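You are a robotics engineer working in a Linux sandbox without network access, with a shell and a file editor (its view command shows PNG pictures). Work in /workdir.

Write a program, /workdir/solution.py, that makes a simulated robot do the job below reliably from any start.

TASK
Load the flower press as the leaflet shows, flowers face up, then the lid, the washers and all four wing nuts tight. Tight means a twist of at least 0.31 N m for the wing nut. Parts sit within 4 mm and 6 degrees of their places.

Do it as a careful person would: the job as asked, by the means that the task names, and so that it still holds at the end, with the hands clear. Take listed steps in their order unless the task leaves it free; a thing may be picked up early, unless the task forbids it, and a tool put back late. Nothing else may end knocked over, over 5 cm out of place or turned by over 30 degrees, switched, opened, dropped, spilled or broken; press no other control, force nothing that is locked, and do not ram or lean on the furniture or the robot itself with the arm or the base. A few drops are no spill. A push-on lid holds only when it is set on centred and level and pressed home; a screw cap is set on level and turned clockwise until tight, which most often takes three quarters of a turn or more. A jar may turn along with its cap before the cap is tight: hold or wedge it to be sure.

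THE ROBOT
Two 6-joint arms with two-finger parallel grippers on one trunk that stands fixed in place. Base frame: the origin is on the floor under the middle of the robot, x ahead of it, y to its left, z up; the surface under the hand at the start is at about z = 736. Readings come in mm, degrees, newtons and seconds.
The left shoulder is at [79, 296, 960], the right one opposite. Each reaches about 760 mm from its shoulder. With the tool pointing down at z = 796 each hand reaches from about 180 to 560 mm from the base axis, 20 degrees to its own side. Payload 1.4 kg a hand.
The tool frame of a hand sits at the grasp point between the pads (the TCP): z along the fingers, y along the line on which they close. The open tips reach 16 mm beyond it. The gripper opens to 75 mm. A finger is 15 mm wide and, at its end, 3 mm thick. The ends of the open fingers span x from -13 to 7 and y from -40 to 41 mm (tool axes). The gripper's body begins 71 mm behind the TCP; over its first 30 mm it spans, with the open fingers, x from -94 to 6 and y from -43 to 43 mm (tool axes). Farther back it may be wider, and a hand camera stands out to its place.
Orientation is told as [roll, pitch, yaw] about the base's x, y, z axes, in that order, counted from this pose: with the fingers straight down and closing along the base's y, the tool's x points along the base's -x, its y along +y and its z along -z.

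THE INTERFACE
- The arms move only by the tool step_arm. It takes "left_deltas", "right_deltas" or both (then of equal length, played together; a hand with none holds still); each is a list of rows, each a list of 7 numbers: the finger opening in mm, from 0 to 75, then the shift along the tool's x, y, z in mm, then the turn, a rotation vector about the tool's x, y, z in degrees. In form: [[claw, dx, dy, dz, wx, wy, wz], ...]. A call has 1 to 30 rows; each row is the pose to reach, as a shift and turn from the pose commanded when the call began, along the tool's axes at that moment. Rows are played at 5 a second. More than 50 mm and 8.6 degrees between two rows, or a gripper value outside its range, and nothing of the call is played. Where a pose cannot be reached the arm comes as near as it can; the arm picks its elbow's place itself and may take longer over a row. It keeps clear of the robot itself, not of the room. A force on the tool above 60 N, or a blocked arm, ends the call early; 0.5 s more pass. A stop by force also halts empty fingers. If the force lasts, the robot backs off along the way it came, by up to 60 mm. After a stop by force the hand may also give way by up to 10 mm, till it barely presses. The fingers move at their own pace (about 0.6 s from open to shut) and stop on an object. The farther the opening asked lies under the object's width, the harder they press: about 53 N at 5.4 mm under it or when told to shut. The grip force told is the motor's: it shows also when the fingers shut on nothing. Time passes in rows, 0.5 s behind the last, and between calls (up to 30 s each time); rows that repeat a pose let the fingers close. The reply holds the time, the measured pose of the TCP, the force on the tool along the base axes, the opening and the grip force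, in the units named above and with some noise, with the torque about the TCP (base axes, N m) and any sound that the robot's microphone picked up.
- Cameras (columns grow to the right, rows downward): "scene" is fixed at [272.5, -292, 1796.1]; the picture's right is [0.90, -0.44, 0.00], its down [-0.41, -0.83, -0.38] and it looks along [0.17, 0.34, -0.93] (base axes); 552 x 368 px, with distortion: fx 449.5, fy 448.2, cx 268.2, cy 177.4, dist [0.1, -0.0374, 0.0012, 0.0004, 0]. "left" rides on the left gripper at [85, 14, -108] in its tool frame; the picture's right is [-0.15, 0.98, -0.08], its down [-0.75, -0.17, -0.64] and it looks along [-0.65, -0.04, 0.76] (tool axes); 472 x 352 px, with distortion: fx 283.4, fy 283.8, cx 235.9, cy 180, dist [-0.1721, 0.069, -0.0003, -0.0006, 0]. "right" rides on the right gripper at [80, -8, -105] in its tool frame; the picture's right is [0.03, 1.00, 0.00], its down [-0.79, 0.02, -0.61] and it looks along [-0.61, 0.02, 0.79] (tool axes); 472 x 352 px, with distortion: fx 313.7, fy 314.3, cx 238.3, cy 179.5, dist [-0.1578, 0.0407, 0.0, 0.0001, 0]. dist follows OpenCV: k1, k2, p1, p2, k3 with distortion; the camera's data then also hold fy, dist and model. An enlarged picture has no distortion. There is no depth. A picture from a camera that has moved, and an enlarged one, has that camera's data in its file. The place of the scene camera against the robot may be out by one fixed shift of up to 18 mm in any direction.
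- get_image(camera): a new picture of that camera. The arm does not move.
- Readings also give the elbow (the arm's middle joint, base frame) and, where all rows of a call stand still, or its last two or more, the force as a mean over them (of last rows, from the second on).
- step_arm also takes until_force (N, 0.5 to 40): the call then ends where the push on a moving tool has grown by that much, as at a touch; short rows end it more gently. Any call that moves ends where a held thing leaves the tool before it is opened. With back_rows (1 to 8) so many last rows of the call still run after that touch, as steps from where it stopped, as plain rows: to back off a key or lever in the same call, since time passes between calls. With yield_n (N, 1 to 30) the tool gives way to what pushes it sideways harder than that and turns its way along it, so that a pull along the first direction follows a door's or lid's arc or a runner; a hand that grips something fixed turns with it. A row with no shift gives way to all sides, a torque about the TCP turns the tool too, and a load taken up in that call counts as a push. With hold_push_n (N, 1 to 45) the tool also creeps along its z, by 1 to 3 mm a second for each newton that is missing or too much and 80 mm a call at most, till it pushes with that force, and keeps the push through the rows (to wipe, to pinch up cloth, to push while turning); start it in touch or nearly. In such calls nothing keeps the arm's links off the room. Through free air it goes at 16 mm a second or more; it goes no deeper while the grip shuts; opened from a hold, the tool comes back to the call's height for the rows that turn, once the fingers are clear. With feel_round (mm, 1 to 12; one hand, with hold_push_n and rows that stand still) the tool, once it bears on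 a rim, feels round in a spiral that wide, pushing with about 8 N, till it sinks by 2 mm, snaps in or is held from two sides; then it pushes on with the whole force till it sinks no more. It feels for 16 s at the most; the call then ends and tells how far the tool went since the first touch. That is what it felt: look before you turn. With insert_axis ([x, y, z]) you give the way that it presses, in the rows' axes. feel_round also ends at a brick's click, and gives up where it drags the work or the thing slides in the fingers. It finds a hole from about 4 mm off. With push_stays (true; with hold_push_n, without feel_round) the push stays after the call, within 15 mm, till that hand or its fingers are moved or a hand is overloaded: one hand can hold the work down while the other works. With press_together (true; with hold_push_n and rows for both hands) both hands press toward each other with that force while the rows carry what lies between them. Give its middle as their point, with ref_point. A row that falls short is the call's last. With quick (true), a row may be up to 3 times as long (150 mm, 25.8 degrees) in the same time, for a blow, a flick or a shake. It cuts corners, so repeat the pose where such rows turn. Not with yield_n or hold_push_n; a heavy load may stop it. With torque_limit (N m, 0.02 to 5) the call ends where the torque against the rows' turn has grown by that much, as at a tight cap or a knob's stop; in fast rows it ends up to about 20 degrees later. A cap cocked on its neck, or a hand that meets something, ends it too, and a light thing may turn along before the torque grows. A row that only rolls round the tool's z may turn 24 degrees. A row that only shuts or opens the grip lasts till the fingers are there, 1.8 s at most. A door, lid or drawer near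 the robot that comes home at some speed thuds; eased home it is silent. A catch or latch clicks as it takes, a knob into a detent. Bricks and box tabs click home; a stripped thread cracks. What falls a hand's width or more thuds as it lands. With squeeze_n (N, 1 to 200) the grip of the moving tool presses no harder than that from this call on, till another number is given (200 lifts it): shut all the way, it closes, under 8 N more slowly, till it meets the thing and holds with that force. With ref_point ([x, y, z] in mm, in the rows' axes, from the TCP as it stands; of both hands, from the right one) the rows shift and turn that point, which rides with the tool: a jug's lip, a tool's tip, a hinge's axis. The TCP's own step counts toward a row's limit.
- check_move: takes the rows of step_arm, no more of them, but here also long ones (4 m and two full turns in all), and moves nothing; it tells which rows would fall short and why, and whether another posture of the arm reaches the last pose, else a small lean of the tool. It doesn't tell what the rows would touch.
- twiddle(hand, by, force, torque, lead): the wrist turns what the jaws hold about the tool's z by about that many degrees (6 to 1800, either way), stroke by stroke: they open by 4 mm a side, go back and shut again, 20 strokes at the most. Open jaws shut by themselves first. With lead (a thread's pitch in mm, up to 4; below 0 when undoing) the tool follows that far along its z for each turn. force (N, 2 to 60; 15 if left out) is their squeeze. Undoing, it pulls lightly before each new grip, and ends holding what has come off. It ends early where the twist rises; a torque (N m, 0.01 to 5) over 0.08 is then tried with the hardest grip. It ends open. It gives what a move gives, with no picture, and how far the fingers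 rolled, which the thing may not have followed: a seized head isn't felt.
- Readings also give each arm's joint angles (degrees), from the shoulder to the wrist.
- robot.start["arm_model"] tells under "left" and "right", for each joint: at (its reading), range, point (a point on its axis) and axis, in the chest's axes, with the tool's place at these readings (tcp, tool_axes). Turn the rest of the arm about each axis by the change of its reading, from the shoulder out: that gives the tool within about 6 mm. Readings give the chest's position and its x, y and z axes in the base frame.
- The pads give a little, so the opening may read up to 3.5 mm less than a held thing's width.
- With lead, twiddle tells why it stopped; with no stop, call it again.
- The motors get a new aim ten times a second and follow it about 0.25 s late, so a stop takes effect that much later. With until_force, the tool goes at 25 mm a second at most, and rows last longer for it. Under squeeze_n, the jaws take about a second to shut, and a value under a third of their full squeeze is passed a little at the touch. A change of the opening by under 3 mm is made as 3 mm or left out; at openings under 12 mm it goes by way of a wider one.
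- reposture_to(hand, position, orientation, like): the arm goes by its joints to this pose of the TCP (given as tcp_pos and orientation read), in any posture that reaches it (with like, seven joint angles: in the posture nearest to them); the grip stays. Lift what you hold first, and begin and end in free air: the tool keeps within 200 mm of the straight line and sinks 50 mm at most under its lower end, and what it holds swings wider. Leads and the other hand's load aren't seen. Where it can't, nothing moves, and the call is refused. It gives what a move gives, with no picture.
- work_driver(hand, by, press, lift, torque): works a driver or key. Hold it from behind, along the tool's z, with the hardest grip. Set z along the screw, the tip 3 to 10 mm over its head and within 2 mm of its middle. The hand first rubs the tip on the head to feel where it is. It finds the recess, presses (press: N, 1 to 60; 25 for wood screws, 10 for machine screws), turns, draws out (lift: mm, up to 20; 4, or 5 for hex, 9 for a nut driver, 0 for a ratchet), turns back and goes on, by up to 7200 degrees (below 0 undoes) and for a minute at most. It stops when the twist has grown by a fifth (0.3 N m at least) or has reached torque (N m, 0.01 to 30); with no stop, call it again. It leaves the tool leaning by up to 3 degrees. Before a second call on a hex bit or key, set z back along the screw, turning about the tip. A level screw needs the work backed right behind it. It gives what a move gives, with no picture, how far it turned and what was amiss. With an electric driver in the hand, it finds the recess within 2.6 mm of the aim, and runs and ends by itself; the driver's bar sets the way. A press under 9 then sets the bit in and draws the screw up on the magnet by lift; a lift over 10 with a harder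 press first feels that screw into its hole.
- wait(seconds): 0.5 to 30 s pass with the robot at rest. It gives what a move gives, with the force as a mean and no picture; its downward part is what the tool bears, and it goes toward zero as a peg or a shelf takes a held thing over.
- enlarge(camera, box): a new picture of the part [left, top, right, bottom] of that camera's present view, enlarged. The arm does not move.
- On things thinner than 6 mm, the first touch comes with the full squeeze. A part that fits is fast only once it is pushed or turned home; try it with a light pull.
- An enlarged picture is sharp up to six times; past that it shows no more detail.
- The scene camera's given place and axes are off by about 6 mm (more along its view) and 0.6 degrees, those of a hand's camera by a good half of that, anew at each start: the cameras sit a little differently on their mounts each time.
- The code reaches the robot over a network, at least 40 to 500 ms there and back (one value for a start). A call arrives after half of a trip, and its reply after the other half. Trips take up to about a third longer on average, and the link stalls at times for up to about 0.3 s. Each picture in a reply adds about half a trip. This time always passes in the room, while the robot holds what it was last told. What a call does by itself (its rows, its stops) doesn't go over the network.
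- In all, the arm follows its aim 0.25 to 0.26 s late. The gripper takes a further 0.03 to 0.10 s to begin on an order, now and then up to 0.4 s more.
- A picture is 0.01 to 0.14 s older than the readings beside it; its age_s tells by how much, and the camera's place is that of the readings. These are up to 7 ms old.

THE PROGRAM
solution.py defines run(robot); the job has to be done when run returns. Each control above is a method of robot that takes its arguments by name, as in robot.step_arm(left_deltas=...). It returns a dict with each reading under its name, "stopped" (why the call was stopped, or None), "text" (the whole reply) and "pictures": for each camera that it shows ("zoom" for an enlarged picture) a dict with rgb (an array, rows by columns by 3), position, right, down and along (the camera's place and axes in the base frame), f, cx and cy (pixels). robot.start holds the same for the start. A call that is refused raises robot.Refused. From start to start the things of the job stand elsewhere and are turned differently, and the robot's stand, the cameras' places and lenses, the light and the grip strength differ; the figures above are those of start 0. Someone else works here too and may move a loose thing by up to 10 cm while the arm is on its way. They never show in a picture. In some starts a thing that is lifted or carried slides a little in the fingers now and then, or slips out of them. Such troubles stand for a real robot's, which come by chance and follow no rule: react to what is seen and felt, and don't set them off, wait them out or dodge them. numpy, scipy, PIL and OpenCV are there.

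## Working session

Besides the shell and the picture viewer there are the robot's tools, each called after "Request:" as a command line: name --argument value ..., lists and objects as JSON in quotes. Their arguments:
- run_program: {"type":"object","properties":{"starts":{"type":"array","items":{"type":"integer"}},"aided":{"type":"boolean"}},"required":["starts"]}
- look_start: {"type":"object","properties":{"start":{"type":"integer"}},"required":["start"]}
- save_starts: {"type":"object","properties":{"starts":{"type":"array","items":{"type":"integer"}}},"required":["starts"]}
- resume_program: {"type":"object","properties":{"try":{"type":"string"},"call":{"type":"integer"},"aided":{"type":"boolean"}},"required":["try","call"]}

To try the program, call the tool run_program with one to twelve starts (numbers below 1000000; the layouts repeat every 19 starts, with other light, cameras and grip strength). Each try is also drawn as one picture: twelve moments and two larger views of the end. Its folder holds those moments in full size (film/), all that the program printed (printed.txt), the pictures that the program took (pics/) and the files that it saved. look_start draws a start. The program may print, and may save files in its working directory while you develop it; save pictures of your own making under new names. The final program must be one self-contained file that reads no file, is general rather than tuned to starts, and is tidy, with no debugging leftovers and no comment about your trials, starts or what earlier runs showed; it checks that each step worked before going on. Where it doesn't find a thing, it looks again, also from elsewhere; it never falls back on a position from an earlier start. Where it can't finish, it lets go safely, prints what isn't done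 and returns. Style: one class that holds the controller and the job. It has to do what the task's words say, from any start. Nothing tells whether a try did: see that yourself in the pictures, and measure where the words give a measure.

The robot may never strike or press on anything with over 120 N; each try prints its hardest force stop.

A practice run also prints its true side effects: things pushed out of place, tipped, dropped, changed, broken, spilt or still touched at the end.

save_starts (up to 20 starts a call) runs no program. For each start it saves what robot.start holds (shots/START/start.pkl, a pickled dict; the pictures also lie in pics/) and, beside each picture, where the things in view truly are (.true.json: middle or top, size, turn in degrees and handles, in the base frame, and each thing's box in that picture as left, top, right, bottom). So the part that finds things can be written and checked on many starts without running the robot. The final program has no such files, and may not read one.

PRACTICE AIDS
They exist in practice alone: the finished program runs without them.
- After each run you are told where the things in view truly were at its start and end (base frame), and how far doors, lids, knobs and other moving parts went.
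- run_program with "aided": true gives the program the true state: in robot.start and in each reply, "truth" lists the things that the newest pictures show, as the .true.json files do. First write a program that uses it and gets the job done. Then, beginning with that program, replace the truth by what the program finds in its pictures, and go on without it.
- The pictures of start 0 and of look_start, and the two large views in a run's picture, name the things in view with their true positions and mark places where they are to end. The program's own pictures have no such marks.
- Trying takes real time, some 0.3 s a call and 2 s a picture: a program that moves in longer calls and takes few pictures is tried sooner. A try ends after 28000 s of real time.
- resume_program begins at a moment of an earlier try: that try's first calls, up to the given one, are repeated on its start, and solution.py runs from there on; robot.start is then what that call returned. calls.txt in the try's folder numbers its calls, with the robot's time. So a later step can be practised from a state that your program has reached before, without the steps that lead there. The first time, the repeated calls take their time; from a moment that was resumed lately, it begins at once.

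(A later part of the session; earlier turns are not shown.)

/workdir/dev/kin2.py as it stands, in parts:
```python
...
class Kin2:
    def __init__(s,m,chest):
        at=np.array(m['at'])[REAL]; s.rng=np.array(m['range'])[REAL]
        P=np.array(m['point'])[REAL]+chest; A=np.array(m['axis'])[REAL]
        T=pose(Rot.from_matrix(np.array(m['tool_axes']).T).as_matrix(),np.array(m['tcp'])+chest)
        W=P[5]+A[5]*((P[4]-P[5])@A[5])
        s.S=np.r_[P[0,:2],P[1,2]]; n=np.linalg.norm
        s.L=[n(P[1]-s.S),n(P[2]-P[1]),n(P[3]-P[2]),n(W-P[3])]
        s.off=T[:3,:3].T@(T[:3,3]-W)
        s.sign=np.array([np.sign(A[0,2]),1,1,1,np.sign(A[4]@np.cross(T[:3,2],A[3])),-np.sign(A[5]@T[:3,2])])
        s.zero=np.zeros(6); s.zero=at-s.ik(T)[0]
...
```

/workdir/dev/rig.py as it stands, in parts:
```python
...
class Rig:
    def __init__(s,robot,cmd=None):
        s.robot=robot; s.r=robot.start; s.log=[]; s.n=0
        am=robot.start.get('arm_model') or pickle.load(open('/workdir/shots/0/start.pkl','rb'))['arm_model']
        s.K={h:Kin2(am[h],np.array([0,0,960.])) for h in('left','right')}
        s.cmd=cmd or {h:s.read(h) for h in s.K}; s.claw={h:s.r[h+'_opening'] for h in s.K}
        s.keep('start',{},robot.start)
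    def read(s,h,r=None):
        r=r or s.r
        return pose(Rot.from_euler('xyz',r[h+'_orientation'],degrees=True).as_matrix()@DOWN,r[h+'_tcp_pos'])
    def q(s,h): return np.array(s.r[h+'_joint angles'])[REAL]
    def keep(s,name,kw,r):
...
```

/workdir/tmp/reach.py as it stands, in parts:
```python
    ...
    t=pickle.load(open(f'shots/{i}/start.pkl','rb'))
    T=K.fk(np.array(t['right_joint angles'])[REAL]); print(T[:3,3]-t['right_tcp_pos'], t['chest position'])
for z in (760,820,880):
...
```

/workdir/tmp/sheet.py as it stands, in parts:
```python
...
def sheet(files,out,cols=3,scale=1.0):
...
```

View /workdir/tmp/s.png

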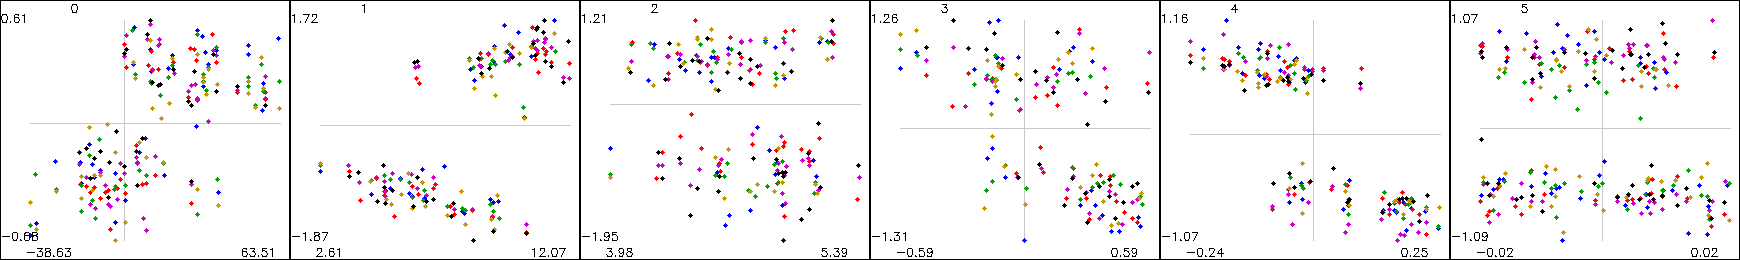

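```bash
cd /workdir; mkdir -p src; cat > src/00_head.py <<'E'
"""Loads a flower press as its leaflet shows and tightens the four wing nuts.

Lengths are in mm and angles in degrees. A pose is a 4 x 4 matrix.
"""
from itertools import permutations, product
from types import SimpleNamespace as Record

import cv2
import numpy as np
from scipy import ndimage, sparse
from scipy.spatial.transform import Rotation

UP = np.array([0.0, 0.0, 1.0])
DOWN = np.diag([-1.0, 1.0, -1.0])
JOINTS = [0, 1, 3, 4, 5, 6]


def rot(vector):
    """Rotation matrix of a rotation vector."""
    return cv2.Rodrigues(np.radians(np.asarray(vector, float)))[0]


def rotvec(matrix):
    """Rotation vector of a rotation matrix."""
    return np.degrees(Rotation.from_matrix(matrix[:3, :3]).as_rotvec())


def spin(angle):
    """Rotation about the vertical."""
    return rot([0, 0, angle])


def pose(rotation=None, place=(0, 0, 0)):
    result = np.eye(4)
    if rotation is not None:
        result[:3, :3] = rotation[:3, :3]
    result[:3, 3] = place
    return result


def inverse(frame):
    return pose(frame[:3, :3].T, -frame[:3, :3].T @ frame[:3, 3])


def apply(frame, points):
    return np.asarray(points, float) @ frame[:3, :3].T + frame[:3, 3]


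def shifted(frame, shift):
    return pose(frame, frame[:3, 3] + shift)


def nudged(frame, change):
    """The pose after a shift and a turn about its own origin, both in the outer axes."""
    return pose(rot(change[3:6]) @ frame[:3, :3], frame[:3, 3] + change[:3])


def gap(goal, frame):
    """The change that nudges a pose to the goal."""
    return np.r_[goal[:3, 3] - frame[:3, 3], rotvec(goal[:3, :3] @ frame[:3, :3].T)]


def bearing(vector):
    return float(np.degrees(np.arctan2(vector[1], vector[0])))


def wrap(angle, period=360):
    return (angle + period / 2) % period - period / 2


def norm(vectors):
    return np.linalg.norm(vectors, axis=-1)


def unit(vectors):
    return vectors / (norm(vectors)[..., None] + 1e-12)


def blur(image, sigma):
    return cv2.GaussianBlur(image, (0, 0), sigma)


def disc(radius):
    return cv2.getStructuringElement(cv2.MORPH_ELLIPSE, (2 * int(radius) + 1,) * 2)


class FlowerPress:
    """The controller and the job."""

    def __init__(self, robot):
        self.robot = robot
        self.now = robot.start
        self.lenses = robot.start["pictures"]
        self.left = self.make_arm("left", 1)
        self.right = self.make_arm("right", -1)
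        self.arms = (self.left, self.right)
        self.table = 742.0
E
cat > src/10_arm.py <<'E'
    # ------------------------------------------------------------------ arm model

    PLAY = np.array([0.17, 0.06, 0.02, 0.04, 0.07, 0.06])
    STIFFNESS = np.array([1.4, 1.4, 1.4, 0.17, 0.17, 0.1])

    def make_arm(self, name, side):
        """Closed-form geometry from the arm's model, and the state that is kept of it."""
        model = self.now["arm_model"][name]
        chest = np.array(self.now["chest position"]).round()
        points = np.array(model["point"])[JOINTS] + chest
        axes = np.array(model["axis"])[JOINTS]
        tool = pose(rot(rotvec(np.array(model["tool_axes"]).T)), model["tcp"] + chest)
        wrist = points[5] + axes[5] * ((points[4] - points[5]) @ axes[5])
        shoulder = np.r_[points[0, :2], points[1, 2]]
        arm = Record(
            name=name, side=side, shoulder=shoulder, range=np.array(model["range"])[JOINTS],
            links=norm(np.diff([shoulder, *points[1:4], wrist], axis=0)),
            crank=tool[:3, :3].T @ (tool[:3, 3] - wrist), zero=np.zeros(6),
            sign=np.sign([axes[0, 2], 1, 1, 1, axes[4] @ np.cross(tool[:3, 2], axes[3]),
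                          -axes[5] @ tool[:3, 2]]),
            offset=np.zeros(6), foot=np.eye(4), play=np.zeros(6), kick=np.full((6, 2), 2.0),
            claw=float(self.now[name + "_opening"]), load=0.0)
        arm.zero = np.array(model["at"])[JOINTS] - self.joints_for(arm, tool)[0]
        arm.q = self.read_joints(arm)
        arm.aim = self.chain(arm, arm.q)[0]
        arm.told_mount = inverse(arm.aim) @ self.camera_pose(self.lenses[name])
        arm.mount = arm.told_mount
        return arm

    @staticmethod
    def chain(arm, q):
        """Tool pose, joint axes and a point on each axis."""
        angle = (q - arm.zero) * arm.sign
        facing = spin(angle[0])
        points = [arm.shoulder, arm.shoulder + facing[:, 0] * arm.links[0]]
        for k in (1, 2, 3):
            link = facing @ rot([0, angle[1:k + 1].sum() - 180, 0])
            points.append(points[-1] - link[:, 2] * arm.links[k])
        hand = link @ rot([angle[4], 0, 0]) @ spin(angle[5]) @ DOWN
        axes = np.array([UP, facing[:, 1], facing[:, 1], facing[:, 1], link[:, 0], -hand[:, 2]])
        return (pose(hand, points[-1] + hand @ arm.crank), axes * arm.sign[:, None],
                np.array(points + points[-1:]))

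    @staticmethod
    def joints_for(arm, tool):
        """Joint angles for a tool pose, and how far they are from the arm's limits."""
        wrist = tool[:3, 3] - tool[:3, :3] @ arm.crank - arm.shoulder
        hand = spin(-bearing(wrist)) @ tool[:3, :3] @ DOWN
        pitch = np.arctan2(hand[0, 2], hand[2, 2])
        stub, upper, fore, last = arm.links
        out = norm(wrist[:2]) - stub + last * np.sin(pitch)
        high = wrist[2] + last * np.cos(pitch)
        stretch = (out ** 2 + high ** 2 - upper ** 2 - fore ** 2) / (2 * upper * fore)
        elbow = np.arccos(np.clip(stretch, -1, 1))
        lean = np.arctan2(out, high) - np.arctan2(fore * np.sin(elbow), upper + fore * np.cos(elbow))
        angles = np.degrees([lean, elbow, pitch + np.pi - lean - elbow,
                             -np.arcsin(np.clip(hand[1, 2], -1, 1)), np.arctan2(hand[1, 0], hand[1, 1])])
        q = np.r_[bearing(wrist), angles] * arm.sign + arm.zero
        return q, min(*(q - arm.range[:, 0]), *(arm.range[:, 1] - q), (1 - stretch) * 100)

    @staticmethod
    def jacobian(axes, points, place):
        """Shift of a place and turn, per degree about each axis."""
        return np.vstack([np.radians(np.cross(axes, place - points)).T, axes.T])

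    def joint_loads(self, arm, q):
        """Torque of the arm's own weight about each joint, in N m."""
        tool, axes, points = self.chain(arm, q)
        places = np.vstack([(points[:4] + points[1:5]) / 2, points[5], apply(tool, [-35, 0, -95])])
        weights = np.array([0, 1.4, 1.0, 0.45, 0.4, 0.6])[:, None] * 9.81e-3
        beyond = np.triu(np.ones((6, 6)))
        lever = beyond @ (weights * places) - (beyond @ weights) * points
        return lever[:, 0] * axes[:, 1] - lever[:, 1] * axes[:, 0]

    def sag(self, arm, q):
        """How far each link hangs beyond its motor."""
        load = self.joint_loads(arm, q)
        return load * [0, 0.012, 0, 0.5, 0.4, 0] + np.tanh(20 * load) * [0, 0, 0, 0.11, 0.08, 0]

    def friction(self, arm, q):
        """Half-width and middle of the band of aims within which each joint stays put."""
        load = self.joint_loads(arm, q)
        width = [0.4, 0.5, 0.65, 0.6, 0.6, 0.63] + np.abs(load) * [0, 0.085, 0, 0.3, 0.8, 0]
        middle = -load * [0, 0.012, 0.05, 0, 0, 0] + self.effort(arm, q, UP * arm.load)
        return width, middle

    def effort(self, arm, q, force, torque=(0, 0, 0)):
        """The lead of the joints' aims with which the tool exerts this force and torque."""
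        tool, axes, points = self.chain(arm, q)
        return (np.cross(axes, tool[:3, 3] - points) @ force / 1000 + axes @ torque) / self.STIFFNESS

    def read_pose(self, arm):
        turn = Rotation.from_euler("xyz", self.now[arm.name + "_orientation"], degrees=True)
        return pose(turn.as_matrix() @ DOWN, self.now[arm.name + "_tcp_pos"])

    def read_joints(self, arm):
        """Motor angles from the joint readings and the read tool pose together."""
        q = np.array(self.now[arm.name + "_joint angles"])[JOINTS]
        tool, axes, points = self.chain(arm, q)
        trust = np.repeat([10.0, 15.0], 3)
        slope = self.jacobian(axes, points, tool[:3, 3]) * trust[:, None]
        error = gap(self.read_pose(arm), tool) * trust
        return q + np.linalg.solve(slope.T @ slope + 625 * np.eye(6), slope.T @ error)

    def link_angles(self, arm):
        return arm.q + arm.play + self.sag(arm, arm.q)

    def hand(self, arm):
        """Where the tool truly is, by the calibrated model."""
        return arm.foot @ self.chain(arm, self.link_angles(arm) + arm.offset)[0]

    def solve(self, arm, tool):
        """Motor angles that truly bring the tool to a pose, and their room to the limits."""
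        q, room = self.joints_for(arm, inverse(arm.foot) @ tool)
        q = q - arm.offset - self.sag(arm, q)
        return q, min(room + 2, *(q - arm.range[:, 0]), *(arm.range[:, 1] - q))

    def opening(self, arm):
        return self.now[arm.name + "_opening"]

    @staticmethod
    def aimed(place, yaw=0.0, pitch=0.0, roll=0.0, point=(0, 0, 0)):
        """Tool pose with its given point at a place; pitch leans the fingers away from the camera."""
        turn = spin(yaw) @ rot([0, -pitch, 0]) @ rot([roll, 0, 0]) @ DOWN
        return pose(turn, np.asarray(place, float) - turn @ point)
E
cat > src/20_motion.py <<'E'
    # ------------------------------------------------------------------ motion

    def call(self, control, **arguments):
        """Uses one of the robot's controls and takes in its readings."""
        reply = getattr(self.robot, control)(**arguments)
        if "left_tcp_pos" in reply:
            self.now = reply
            for arm in self.arms:
                self.follow(arm, self.read_joints(arm))
        return reply

    def follow(self, arm, q):
        """Tracks on which side of its gear play each link lies."""
        arm.play = np.clip(arm.play - (q - arm.q), -self.PLAY, self.PLAY)
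        arm.q = q

    def send(self, arm, aims, claws=None, **options):
        """Plays joint aims as rows of step_arm; tells whether all were played."""
        claws = np.broadcast_to(arm.claw if claws is None else claws, len(aims))
        for first in range(0, len(aims), 30):
            tools = [self.chain(arm, np.clip(q, *(arm.range + [0.3, -0.3]).T))[0] for q in aims[first:first + 30]]
            steps = np.array([gap(a, b) for a, b in zip(tools, [arm.aim] + tools)])
            if norm(steps[:, :3]).max() > 49 or norm(steps[:, 3:]).max() > 8.4:
                options["quick"] = True
            rows = [[float(claw), *gap(inverse(arm.aim) @ tool, np.eye(4)).tolist()]
                    for claw, tool in zip(claws[first:], tools)]
            reply = self.call("step_arm", **{arm.name + "_deltas": rows}, **options)
            arm.aim, arm.claw = tools[-1], rows[-1][0]
            if reply["stopped"]:
                print(f"{arm.name} arm stopped: {reply['stopped']}")
                arm.aim = self.read_pose(arm)
                return False
        return True

    def track(self, arm, path, claw=None, dwell=2, **options):
        """Follows a path of motor angles, with each aim leading by that joint's friction."""
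        path = np.vstack([arm.q, path])
        pace = np.diff(path, axis=0)
        way = np.clip(pace / 0.08, -1, 1)
        way = np.vstack([way[:1] * 0.9, np.clip(way[:-1] + way[1:], -1, 1), way[-1:]])
        bands = [self.friction(arm, q) for q in path]
        aims = [q + middle + width * sense for q, (width, middle), sense in zip(path, bands, way)]
        aims += aims[-1:] * dwell + [path[-1] + bands[-1][1]]
        for q in path[1:-1]:
            self.follow(arm, q)
        done = self.send(arm, aims, claw, **options)
        if done:
            arm.play = np.where(np.abs(pace[-1]) > 0.6, -np.sign(pace[-1]) * self.PLAY, arm.play)
        return done

    def move(self, arm, *goals, claw=None, step=30.0, **options):
        """Straight moves through the goals, by at most so many mm a row."""
        path, tool = [], self.hand(arm)
        for goal in goals:
            change = gap(goal, tool)
            count = int(np.ceil(max(norm(change[:3]) / step, norm(change[3:]) / min(step / 3, 12), 1)))
            path += [self.solve(arm, nudged(tool, change * k / count))[0] for k in range(1, count + 1)]
            tool = goal
        path = np.array(path)
        path += np.clip(np.diff(np.vstack([arm.q + arm.play, path]), axis=0) / 0.08, -1, 1) * self.PLAY
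        return self.track(arm, path, claw, **options)

    def swing(self, arm, goal, claw=None):
        """A move through free air, straight in the joints."""
        change = self.solve(arm, goal)[0] - arm.q
        count = int(np.ceil(max(*np.abs(change) / [6, 6, 7, 9, 9, 14], 1)))
        return self.track(arm, arm.q + np.outer(np.arange(1, count + 1) / count, change), claw)

    def anchor(self, arm):
        """Makes the commanded pose known again; the hand has to be in free air."""
        self.call("reposture_to", hand=arm.name, like=self.now[arm.name + "_joint angles"],
                  **self.hold_here(arm))

    def hold_here(self, arm):
        arm.aim = self.read_pose(arm)
        return dict(position=self.now[arm.name + "_tcp_pos"], orientation=self.now[arm.name + "_orientation"])

    def settle(self, arm, goal, point=(0, 0, 0), within=(0.4, 0.4, 0.6), angle=(1.0, 1.0, 0.6), tries=10):
        """Inches a point of the tool to its goal by short kicks that just overcome stiction."""
        offset = pose(None, point)
        scale = np.r_[np.broadcast_to(within, 3), np.broadcast_to(angle, 3)]
        for attempt in range(tries + 1):
            error = gap(goal @ offset, self.hand(arm) @ offset) / scale
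            if np.abs(error).max() < 1 or attempt == tries:
                return np.abs(error).max() < 1
            tool, axes, points = self.chain(arm, arm.q)
            slope = self.jacobian(axes, points, apply(tool, point)) / scale[:, None]
            wanted = self.fewest_joints(slope, error)
            sense = np.sign(wanted)
            wanted = wanted + np.abs(sense) * arm.play + sense * self.PLAY
            if np.abs(wanted).max() > 1.2:
                self.track(arm, [arm.q + wanted])
                continue
            width, middle = self.friction(arm, arm.q)
            which = (np.arange(6), (sense > 0).astype(int))
            before, rest = arm.q, arm.q + middle + wanted / 2
            kick = sense * (width * arm.kick[which] + 1.5 * np.abs(wanted))
            self.send(arm, [before + middle, before + middle + kick, rest])
            went = (arm.q - before) * sense
            short = np.abs(wanted) - went
            change = np.where(went < 0.05, np.maximum(short, 0.15), short) * np.abs(sense)
            arm.kick[which] = np.clip(arm.kick[which] + 0.9 * change / width, 1.0, 3.6)

    @staticmethod
    def fewest_joints(slope, error):
        """A joint step that removes most of an error while it stirs few and light joints."""
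        cost = 0.03 + (0.07 * norm(slope.T)) ** 2
        best = (np.inf, None)
        for used in list(product((0, 1), repeat=6))[1:]:
            part = slope * used
            step = np.linalg.solve(part.T @ part + 0.2 * np.eye(6), part.T @ error)
            best = min(best, (norm(part @ step - error) ** 2 + cost @ used, step), key=lambda pair: pair[0])
        return best[1]

    def grip(self, arm, claw, rows=4, **options):
        """Moves the fingers alone."""
        rest = arm.q + self.friction(arm, arm.q)[1]
        self.send(arm, [rest] * rows, claw, **options)
        return self.opening(arm)
E
cat > src/30_camera.py <<'E'
    # ------------------------------------------------------------------ pictures

    @staticmethod
    def camera_pose(picture):
        axes = np.array([picture["right"], picture["down"], picture["along"]]).T
        return pose(rot(rotvec(axes)), picture["position"])

    def look(self, arm=None, points=None):
        """An undistorted picture from a hand or the scene camera, enlarged to frame the points."""
        name = arm.name if arm else "scene"
        lens = self.lenses[name]
        tool = self.hand(arm) if arm else None
        frame = tool @ arm.mount if arm else self.scene_pose
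        size = np.array(lens["rgb"].shape[1::-1])
        low, high = np.zeros(2), size
        if points is not None:
            seen = apply(inverse(frame), points)
            flat = np.clip(seen[:, :2] / np.maximum(seen[:, 2:], 10), -1.1, 1.1)
            square = (flat ** 2).sum(1, keepdims=True)
            pixels = flat * (1 + lens["dist"][0] * square + lens["dist"][1] * square ** 2) * lens["f"]
            pixels = np.clip(pixels + [lens["cx"], lens["cy"]], 0, size)
            span = size * np.clip((np.ptp(pixels, axis=0) / size).max(), 1 / 6, 1)
            low = np.clip((pixels.min(0) + pixels.max(0) - span) / 2, 0, size - span)
            high = low + span
        box = [int(round(edge)) for edge in (*low, *high)]
        picture = self.call("enlarge", camera=name, box=box)["pictures"]["zoom"]
        return Record(rgb=np.asarray(picture["rgb"]), f=picture["f"], frame=frame, tool=tool, name=name,
                      centre=np.array([picture["cx"], picture["cy"]]),
                      angles=self.link_angles(arm) if arm else None, opening=self.opening(arm) if arm else None)

    @staticmethod
    def around(place, radius):
        """Points that span a ball."""
        return np.asarray(place, float) + radius * np.vstack([np.eye(3), -np.eye(3)])

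    @staticmethod
    def project(view, points):
        seen = (np.asarray(points, float) - view.frame[:3, 3]) @ view.frame[:3, :3]
        return seen[..., :2] / np.maximum(seen[..., 2:], 1.0) * view.f + view.centre

    @staticmethod
    def rays(view, pixels):
        flat = (np.asarray(pixels, float) - view.centre) / view.f
        return flat @ view.frame[:3, :2].T + view.frame[:3, 2]

    def lift(self, view, pixels, height):
        """The points at a height that these pixels show."""
        rays = self.rays(view, pixels)
        return view.frame[:3, 3] + rays * (height - view.frame[2, 3]) / rays[..., 2:]

    @staticmethod
    def rectify(view, plane, shape, pitch, image=None):
        """The picture as it lies on a plane: rows along the plane's x, columns along its y."""
        seen = inverse(view.frame) @ plane
        lens = np.array([[view.f, 0, view.centre[0]], [0, view.f, view.centre[1]], [0, 0, 1]])
        warp = lens @ np.c_[seen[:3, 1] * pitch, seen[:3, 0] * pitch, seen[:3, 3]]
        flat = cv2.warpPerspective(view.rgb if image is None else image, warp, tuple(shape[::-1]),
                                   flags=cv2.INTER_LINEAR | cv2.WARP_INVERSE_MAP)
        rows, columns = np.ogrid[:shape[0], :shape[1]]
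        flat[warp[2, 0] * columns + warp[2, 1] * rows + warp[2, 2] <= 0] = 0
        return flat
E
sed -i 's/        self.table = 742.0/        self.table = 742.0\n        self.scene_pose = self.camera_pose(self.lenses["scene"])/' src/00_head.py
cat > build.py <<'E'
import glob,sys
parts=[open(f).read().rstrip('\n')+'\n' for f in sorted(glob.glob('/workdir/src/*.py'))]
text='\n'.join(parts)
open('/workdir/dev/fp.py','w').write(text)
if len(sys.argv)>1: open('/workdir/solution.py','w').write(text)
E
python3 build.py
cat > solution.py <<'E'
import sys,os,pickle; sys.path.insert(0,'/workdir/dev')
from fp import *
np.set_printoptions(precision=2,suppress=True,linewidth=200)
TOUR=[(280,300,200,0,0,0),(310,230,170,25,-8,0),(330,170,140,55,-15,8),(290,120,130,90,-5,-10),(330,60,120,120,-18,10),(360,20,100,140,0,-8),
(380,100,70,85,-22,-15),(280,40,90,50,5,15),(220,130,70,15,-20,-10),(300,100,120,-20,-10,12),(330,150,80,-55,0,-12),(260,220,130,-80,-20,10),(330,290,100,-100,-10,-12),(270,340,70,-50,-25,0),(240,320,110,0,8,15),(340,350,80,50,-15,-15)]
def run(robot):
    s=FlowerPress(robot); V=[];F=[]
    for arm in s.arms:
        s.anchor(arm)
        s.swing(arm,s.aimed([260,arm.side*420,960]))
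    for arm in s.arms:
        for k,(x,y,z,yaw,p,r) in enumerate(TOUR):
            G=s.aimed([x,y*arm.side,s.table+z+20],-yaw*arm.side,p,r*arm.side)
            if s.solve(arm,G)[1]<2: print('room',k,s.solve(arm,G))
            s.swing(arm,G); V.append(s.look(arm))
            if k==0:
                for c in (75,40,14,0):
                    s.grip(arm,c)
                    for sg in (-1,1) if c>20 else (0,): F.append(s.look(arm,apply(s.hand(arm),s.around([0,sg*c/2,8],18))))
                s.grip(arm,75)
        s.swing(arm,s.aimed([260,arm.side*420,960]))
    S=[s.look()]
    pickle.dump((V,F,S,robot.start),open('cal.pkl','wb'))
E
```

```text
(no output)
```

Request:
run_program --starts '[0,2,4,7,14,18]' --aided true

```text
start 0: the program ran to its end; ended at 106 s after 93 calls; force stops 0; side effects: none; picture: runs/008_start0/film.png
truly, at the start (base frame, mm): flower press base middle [547.0, 99.0, 772.0], turned 51.0 degrees; spacer card middle [609.0, 291.0, 751.0], turned -102.0 degrees; daisy blotter middle [679.0, 271.0, 751.0], turned 69.0 degrees; spacer card middle [457.0, 327.0, 751.0], turned 71.0 degrees; pansy blotter middle [636.0, 433.0, 751.0], turned -86.0 degrees; spacer card middle [560.0, 447.0, 751.0], turned 87.0 degrees; fern blotter middle [717.0, 417.0, 751.0], turned 83.0 degrees; spacer card middle [535.0, 310.0, 751.0], turned -102.0 degrees; flower press lid middle [602.0, -122.0, 767.0], turned -94.0 degrees; thick washer middle [534.0, -56.0, 752.0], turned -92.0 degrees; thick washer middle [532.0, -107.0, 752.0], turned 79.0 degrees; thick washer middle [529.0, -166.0, 752.0], turned -96.0 degrees; thick washer middle [525.0, -224.0, 752.0], turned -68.0 degrees; wing nut middle [404.0, -6.0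, 742.0], turned 14.0 degrees; wing nut middle [448.0, -288.0, 742.0], turned 86.0 degrees; wing nut middle [386.0, -202.0, 741.0], turned -60.0 degrees
truly, at the end (base frame, mm): flower press base middle [547.0, 99.0, 772.0], turned 51.0 degrees; spacer card middle [609.0, 291.0, 751.0], turned -102.0 degrees; daisy blotter middle [679.0, 271.0, 751.0], turned 69.0 degrees; spacer card middle [457.0, 327.0, 751.0], turned 71.0 degrees; pansy blotter middle [636.0, 433.0, 751.0], turned -86.0 degrees; spacer card middle [560.0, 447.0, 751.0], turned 87.0 degrees; fern blotter middle [717.0, 417.0, 751.0], turned 83.0 degrees; spacer card middle [535.0, 310.0, 751.0], turned -102.0 degrees; flower press lid middle [602.0, -122.0, 767.0], turned -94.0 degrees; thick washer middle [534.0, -56.0, 752.0], turned -92.0 degrees; thick washer middle [532.0, -107.0, 752.0], turned 79.0 degrees; thick washer middle [529.0, -166.0, 752.0], turned -96.0 degrees; thick washer middle [525.0, -224.0, 752.0], turned -68.0 degrees; wing nut middle [404.0, -6.0, 742.0], turned 14.0 degrees; wing nut middle [448.0, -288.0, 742.0], turned 86.0 degrees; wing nut middle [386.0, -202.0, 741.0], turned -60.0 degrees
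room 6 (array([ 38.61,  64.78,  48.17,  93.32,  94.88, -42.35]), np.float64(-5.324617479437634))
room 6 (array([ 38.61,  64.84,  48.07,  93.38,  94.88, -42.35]), np.float64(-5.375514002646014))

start 2: the program ran to its end; ended at 127 s after 93 calls; force stops 0; side effects: none; picture: runs/008_start2/film.png
truly, at the start (base frame, mm): flower press base middle [502.0, 67.0, 776.0], turned -108.0 degrees; spacer card middle [503.0, 394.0, 754.0], turned 80.0 degrees; daisy blotter middle [540.0, 239.0, 754.0], turned 87.0 degrees; spacer card middle [613.0, 220.0, 754.0], turned -96.0 degrees; pansy blotter middle [470.0, 255.0, 754.0], turned 91.0 degrees; spacer card middle [575.0, 378.0, 754.0], turned -95.0 degrees; fern blotter middle [396.0, 272.0, 754.0], turned 85.0 degrees; spacer card middle [648.0, 362.0, 754.0], turned 78.0 degrees; flower press lid middle [539.0, -144.0, 771.0], turned 139.0 degrees; thick washer middle [494.0, -204.0, 753.0], turned -106.0 degrees; thick washer middle [476.0, -257.0, 753.0], turned 46.0 degrees; wing nut middle [394.0, -76.0, 744.0], turned 87.0 degrees; wing nut middle [390.0, -237.0, 748.0], turned 158.0 degrees; wing nut middle [353.0, -148.0, 744.0], turned -26.0 degrees; wing nut middle [406.0, -212.0, 751.0], turned 140.0 degrees; wing nut tray middle [514.0, -179.0, 745.0], turned -106.0 degrees
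truly, at the end (base frame, mm): flower press base middle [502.0, 67.0, 776.0], turned -108.0 degrees; spacer card middle [503.0, 394.0, 754.0], turned 80.0 degrees; daisy blotter middle [540.0, 239.0, 754.0], turned 87.0 degrees; spacer card middle [613.0, 220.0, 754.0], turned -96.0 degrees; pansy blotter middle [470.0, 255.0, 754.0], turned 91.0 degrees; spacer card middle [575.0, 378.0, 754.0], turned -95.0 degrees; fern blotter middle [396.0, 272.0, 754.0], turned 85.0 degrees; spacer card middle [648.0, 362.0, 754.0], turned 78.0 degrees; flower press lid middle [539.0, -144.0, 771.0], turned 139.0 degrees; thick washer middle [494.0, -204.0, 753.0], turned -106.0 degrees; thick washer middle [476.0, -257.0, 753.0], turned 46.0 degrees; wing nut middle [394.0, -76.0, 744.0], turned 87.0 degrees; wing nut middle [390.0, -237.0, 748.0], turned 158.0 degrees; wing nut middle [353.0, -148.0, 744.0], turned -26.0 degrees; wing nut middle [406.0, -212.0, 751.0], turned 140.0 degrees; blotter tray middle [521.0, 314.0, 745.0], turned -102.0 degrees
room 6 (array([ 38.62,  64.83,  48.1 ,  93.36,  94.88, -42.34]), np.float64(-5.356218261111152))
room 6 (array([ 38.6 ,  64.85,  48.05,  93.38,  94.88, -42.36]), np.float64(-5.376831733924277))

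start 4: the program ran to its end; ended at 108 s after 93 calls; force stops 0; side effects: none; picture: runs/008_start4/film.png
truly, at the start (base frame, mm): flower press base middle [517.0, 9.0, 781.0], turned 95.0 degrees; spacer card middle [440.0, 213.0, 759.0], turned -104.0 degrees; daisy blotter middle [650.0, 171.0, 759.0], turned -87.0 degrees; spacer card middle [578.0, 187.0, 759.0], turned 86.0 degrees; pansy blotter middle [603.0, 325.0, 759.0], turned -109.0 degrees; spacer card middle [529.0, 335.0, 759.0], turned 69.0 degrees; fern blotter middle [672.0, 310.0, 759.0], turned 78.0 degrees; spacer card middle [510.0, 200.0, 759.0], turned 81.0 degrees; flower press lid middle [575.0, -191.0, 777.0], turned -20.0 degrees; thick washer middle [506.0, -137.0, 760.0], turned -99.0 degrees; thick washer middle [503.0, -251.0, 760.0], turned 86.0 degrees; thick washer middle [501.0, -301.0, 760.0], turned -86.0 degrees; wing nut middle [383.0, -85.0, 750.0], turned 32.0 degrees; wing nut middle [355.0, -382.0, 750.0], turned 25.0 degrees; wing nut middle [357.0, -229.0, 750.0], turned -117.0 degrees; wing nut middle [413.0, -298.0, 757.0], turned -174.0 degrees
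truly, at the end (base frame, mm): flower press base middle [517.0, 9.0, 781.0], turned 95.0 degrees; spacer card middle [440.0, 213.0, 759.0], turned -104.0 degrees; daisy blotter middle [650.0, 171.0, 759.0], turned -87.0 degrees; spacer card middle [578.0, 187.0, 759.0], turned 86.0 degrees; pansy blotter middle [603.0, 325.0, 759.0], turned -109.0 degrees; spacer card middle [529.0, 335.0, 759.0], turned 69.0 degrees; fern blotter middle [672.0, 310.0, 759.0], turned 78.0 degrees; spacer card middle [510.0, 200.0, 759.0], turned 81.0 degrees; flower press lid middle [575.0, -191.0, 777.0], turned -20.0 degrees; thick washer middle [506.0, -137.0, 760.0], turned -99.0 degrees; thick washer middle [503.0, -251.0, 760.0], turned 86.0 degrees; thick washer middle [501.0, -301.0, 760.0], turned -86.0 degrees; wing nut middle [383.0, -85.0, 750.0], turned 32.0 degrees; wing nut middle [355.0, -382.0, 750.0], turned 25.0 degrees; wing nut middle [357.0, -229.0, 750.0], turned -117.0 degrees; wing nut middle [413.0, -298.0, 757.0], turned -174.0 degrees
room 6 (array([ 38.61,  64.82,  48.07,  93.38,  94.88, -42.35]), np.float64(-5.3794922385206405))
room 6 (array([ 38.62,  64.84,  48.04,  93.4 ,  94.89, -42.35]), np.float64(-5.401053027538012))

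start 7: the program crashed; ended at 1 s after 2 calls; force stops 0; side effects: none; picture: runs/008_start7/film.png
truly, at the start (base frame, mm): flower press base middle [550.0, -29.0, 772.0], turned -172.0 degrees; spacer card middle [544.0, 323.0, 750.0], turned 92.0 degrees; daisy blotter middle [627.0, 328.0, 750.0], turned -92.0 degrees; spacer card middle [624.0, 175.0, 750.0], turned 102.0 degrees; pansy blotter middle [388.0, 174.0, 750.0], turned 96.0 degrees; spacer card middle [471.0, 320.0, 750.0], turned 98.0 degrees; fern blotter middle [549.0, 174.0, 750.0], turned -75.0 degrees; spacer card middle [469.0, 178.0, 750.0], turned 105.0 degrees; flower press lid middle [625.0, -170.0, 764.0], turned 116.0 degrees; thick washer middle [533.0, -156.0, 749.0], turned -67.0 degrees; thick washer middle [553.0, -212.0, 749.0], turned -73.0 degrees; thick washer middle [570.0, -269.0, 749.0], turned 97.0 degrees; thick washer middle [586.0, -319.0, 749.0], turned -79.0 degrees; wing nut middle [367.0, -112.0, 743.0], turned -9.0 degrees; wing nut middle [352.0, -293.0, 743.0], turned 158.0 degrees; wing nut middle [462.0, -236.0, 747.0], turned 49.0 degrees
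truly, at the end (base frame, mm): flower press base middle [550.0, -29.0, 772.0], turned -172.0 degrees; spacer card middle [544.0, 323.0, 750.0], turned 92.0 degrees; daisy blotter middle [627.0, 328.0, 750.0], turned -92.0 degrees; spacer card middle [624.0, 175.0, 750.0], turned 102.0 degrees; pansy blotter middle [388.0, 174.0, 750.0], turned 96.0 degrees; spacer card middle [471.0, 320.0, 750.0], turned 98.0 degrees; fern blotter middle [549.0, 174.0, 750.0], turned -75.0 degrees; spacer card middle [469.0, 178.0, 750.0], turned 105.0 degrees; flower press lid middle [625.0, -170.0, 764.0], turned 116.0 degrees; thick washer middle [533.0, -156.0, 749.0], turned -67.0 degrees; thick washer middle [553.0, -212.0, 749.0], turned -73.0 degrees; thick washer middle [570.0, -269.0, 749.0], turned 97.0 degrees; thick washer middle [586.0, -319.0, 749.0], turned -79.0 degrees; wing nut middle [367.0, -112.0, 743.0], turned -9.0 degrees; wing nut middle [352.0, -293.0, 743.0], turned 158.0 degrees; wing nut middle [462.0, -236.0, 747.0], turned 49.0 degrees
Traceback (most recent call last):
  File "solution.py", line 10, in run
    s.swing(arm,s.aimed([260,arm.side*420,960]))
    ~~~~~~~^^^^^^^^^^^^^^^^^^^^^^^^^^^^^^^^^^^^^
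  File "/workdir/dev/fp.py", line 292, in swing
    return self.track(arm, arm.q + np.outer(np.arange(1, count + 1) / count, change), claw)
           ~~~~~~~~~~^^^^^^^^^^^^^^^^^^^^^^^^^^^^^^^^^^^^^^^^^^^^^^^^^^^^^^^^^^^^^^^^^^^^^^
  File "/workdir/dev/fp.py", line 271, in track
    done = self.send(arm, aims, claw, **options)
  File "/workdir/dev/fp.py", line 252, in send
    reply = self.call("step_arm", **{arm.name + "_deltas": rows}, **options)
  File "/workdir/dev/fp.py", line 230, in call
    reply = getattr(self.robot, control)(**arguments)
Refused: 75.1 is not a number from 0 to 75

start 14: the program ran to its end; ended at 113 s after 93 calls; force stops 0; side effects: none; picture: runs/008_start14/film.png
truly, at the start (base frame, mm): flower press base middle [491.0, -81.0, 776.0], turned 169.0 degrees; spacer card middle [395.0, 129.0, 755.0], turned -87.0 degrees; daisy blotter middle [475.0, 138.0, 755.0], turned -79.0 degrees; spacer card middle [637.0, 151.0, 755.0], turned 101.0 degrees; fern blotter middle [560.0, 148.0, 755.0], turned 101.0 degrees; spacer card middle [464.0, 286.0, 755.0], turned -93.0 degrees; pansy blotter middle [545.0, 297.0, 755.0], turned -82.0 degrees; spacer card middle [629.0, 302.0, 755.0], turned 95.0 degrees; flower press lid middle [636.0, -293.0, 771.0], turned 15.0 degrees; thick washer middle [578.0, -224.0, 754.0], turned 101.0 degrees; thick washer middle [605.0, -387.0, 754.0], turned -87.0 degrees; wing nut middle [433.0, -235.0, 745.0], turned 56.0 degrees; wing nut middle [385.0, -386.0, 746.0], turned -87.0 degrees; wing nut middle [458.0, -290.0, 745.0], turned -124.0 degrees; wing nut middle [563.0, -378.0, 752.0], turned -62.0 degrees; iron middle [267.0, 690.0, 959.0], turned -84.0 degrees
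truly, at the end (base frame, mm): flower press base middle [490.0, -82.0, 776.0], turned 170.0 degrees; spacer card middle [395.0, 129.0, 755.0], turned -87.0 degrees; daisy blotter middle [475.0, 138.0, 755.0], turned -79.0 degrees; spacer card middle [637.0, 151.0, 755.0], turned 101.0 degrees; fern blotter middle [560.0, 148.0, 755.0], turned 101.0 degrees; spacer card middle [464.0, 286.0, 755.0], turned -93.0 degrees; pansy blotter middle [545.0, 297.0, 755.0], turned -82.0 degrees; spacer card middle [629.0, 302.0, 755.0], turned 95.0 degrees; flower press lid middle [636.0, -293.0, 771.0], turned 15.0 degrees; thick washer middle [578.0, -224.0, 754.0], turned 101.0 degrees; thick washer middle [605.0, -387.0, 754.0], turned -87.0 degrees; wing nut middle [433.0, -235.0, 745.0], turned 56.0 degrees; wing nut middle [385.0, -386.0, 746.0], turned -87.0 degrees; wing nut middle [458.0, -290.0, 745.0], turned -124.0 degrees; wing nut middle [563.0, -378.0, 752.0], turned -62.0 degrees; iron middle [267.0, 690.0, 959.0], turned -84.0 degrees
room 6 (array([ 38.62,  64.84,  48.07,  93.38,  94.88, -42.35]), np.float64(-5.38475985602058))
room 6 (array([ 38.6 ,  64.82,  48.14,  93.34,  94.88, -42.36]), np.float64(-5.3375718742880025))

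start 18: the program ran to its end; ended at 116 s after 93 calls; force stops 0; side effects: none; picture: runs/008_start18/film.png
truly, at the start (base frame, mm): flower press base middle [517.0, 114.0, 782.0], turned -98.0 degrees; spacer card middle [425.0, 285.0, 763.0], turned 96.0 degrees; daisy blotter middle [476.0, 429.0, 763.0], turned 98.0 degrees; spacer card middle [630.0, 313.0, 763.0], turned 101.0 degrees; fern blotter middle [566.0, 303.0, 763.0], turned -80.0 degrees; spacer card middle [487.0, 293.0, 763.0], turned -81.0 degrees; pansy blotter middle [542.0, 435.0, 763.0], turned -82.0 degrees; spacer card middle [611.0, 446.0, 763.0], turned 102.0 degrees; flower press lid middle [563.0, -76.0, 777.0], turned 59.0 degrees; thick washer middle [514.0, -27.0, 761.0], turned -95.0 degrees; thick washer middle [512.0, -146.0, 761.0], turned -77.0 degrees; thick washer middle [513.0, -198.0, 761.0], turned -81.0 degrees; wing nut middle [354.0, -18.0, 755.0], turned -144.0 degrees; wing nut middle [437.0, -102.0, 759.0], turned 109.0 degrees; wing nut middle [422.0, -253.0, 755.0], turned 177.0 degrees; wing nut middle [430.0, -188.0, 759.0], turned 117.0 degrees
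truly, at the end (base frame, mm): flower press base middle [517.0, 114.0, 782.0], turned -98.0 degrees; spacer card middle [425.0, 285.0, 763.0], turned 96.0 degrees; daisy blotter middle [476.0, 429.0, 763.0], turned 98.0 degrees; spacer card middle [630.0, 313.0, 763.0], turned 101.0 degrees; fern blotter middle [566.0, 303.0, 763.0], turned -80.0 degrees; spacer card middle [487.0, 293.0, 763.0], turned -81.0 degrees; pansy blotter middle [542.0, 435.0, 763.0], turned -82.0 degrees; spacer card middle [611.0, 446.0, 763.0], turned 102.0 degrees; flower press lid middle [563.0, -76.0, 777.0], turned 59.0 degrees; thick washer middle [514.0, -27.0, 761.0], turned -95.0 degrees; thick washer middle [512.0, -146.0, 761.0], turned -77.0 degrees; thick washer middle [513.0, -198.0, 761.0], turned -81.0 degrees; wing nut middle [354.0, -18.0, 755.0], turned -144.0 degrees; wing nut middle [437.0, -102.0, 759.0], turned 109.0 degrees; wing nut middle [422.0, -253.0, 755.0], turned 177.0 degrees; wing nut middle [430.0, -188.0, 759.0], turned 117.0 degrees
room 6 (array([ 38.6 ,  64.77,  48.2 ,  93.3 ,  94.88, -42.36]), np.float64(-5.304405872923525))
room 6 (array([ 38.61,  64.81,  48.11,  93.36,  94.88, -42.35]), np.float64(-5.363969465644701))
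```

```bash
cd /workdir; sed -i 's/claws = np.broadcast_to(arm.claw if claws is None else claws, len(aims))/claws = np.broadcast_to(np.clip(arm.claw if claws is None else claws, 0, 75), len(aims))/' src/20_motion.py; cat > tmp/a.py <<'E'
import sys,pickle; sys.path[:0]=['dev','tmp']
from fp import *; from sheet import sheet
ims=[]
for st in (2,14,18):
    V,F,S,start=pickle.load(open(f'runs/008_start{st}/cal.pkl','rb'))
    for k in (0,4,7,11):
        v=F[k]; im=v.rgb[...,::-1].copy()
        for sg in(-1,1):
            for p in ([0,sg*v.opening/2,16],[0,sg*v.opening/2,0]): cv2.circle(im,tuple(FlowerPress.project(v,apply(v.tool,p)).round().astype(int)),2,(0,0,255),-1)
        ims.append(im)
    print([v.opening for v in F])
sheet(ims,'tmp/s.png',4,0.8)
E
python3 tmp/a.py
```

```text
[75.0, 75.0, 40.0, 40.0, 14.0, 0.0, 75.0, 75.0, 40.0, 40.0, 14.0, 0.0]
[75.0, 75.0, 40.0, 40.0, 13.9, 0.0, 75.0, 75.0, 40.0, 40.0, 13.9, 0.0]
[75.0, 75.0, 40.0, 40.0, 13.9, 0.0, 75.0, 75.0, 40.0, 40.0, 13.9, 0.0]
```

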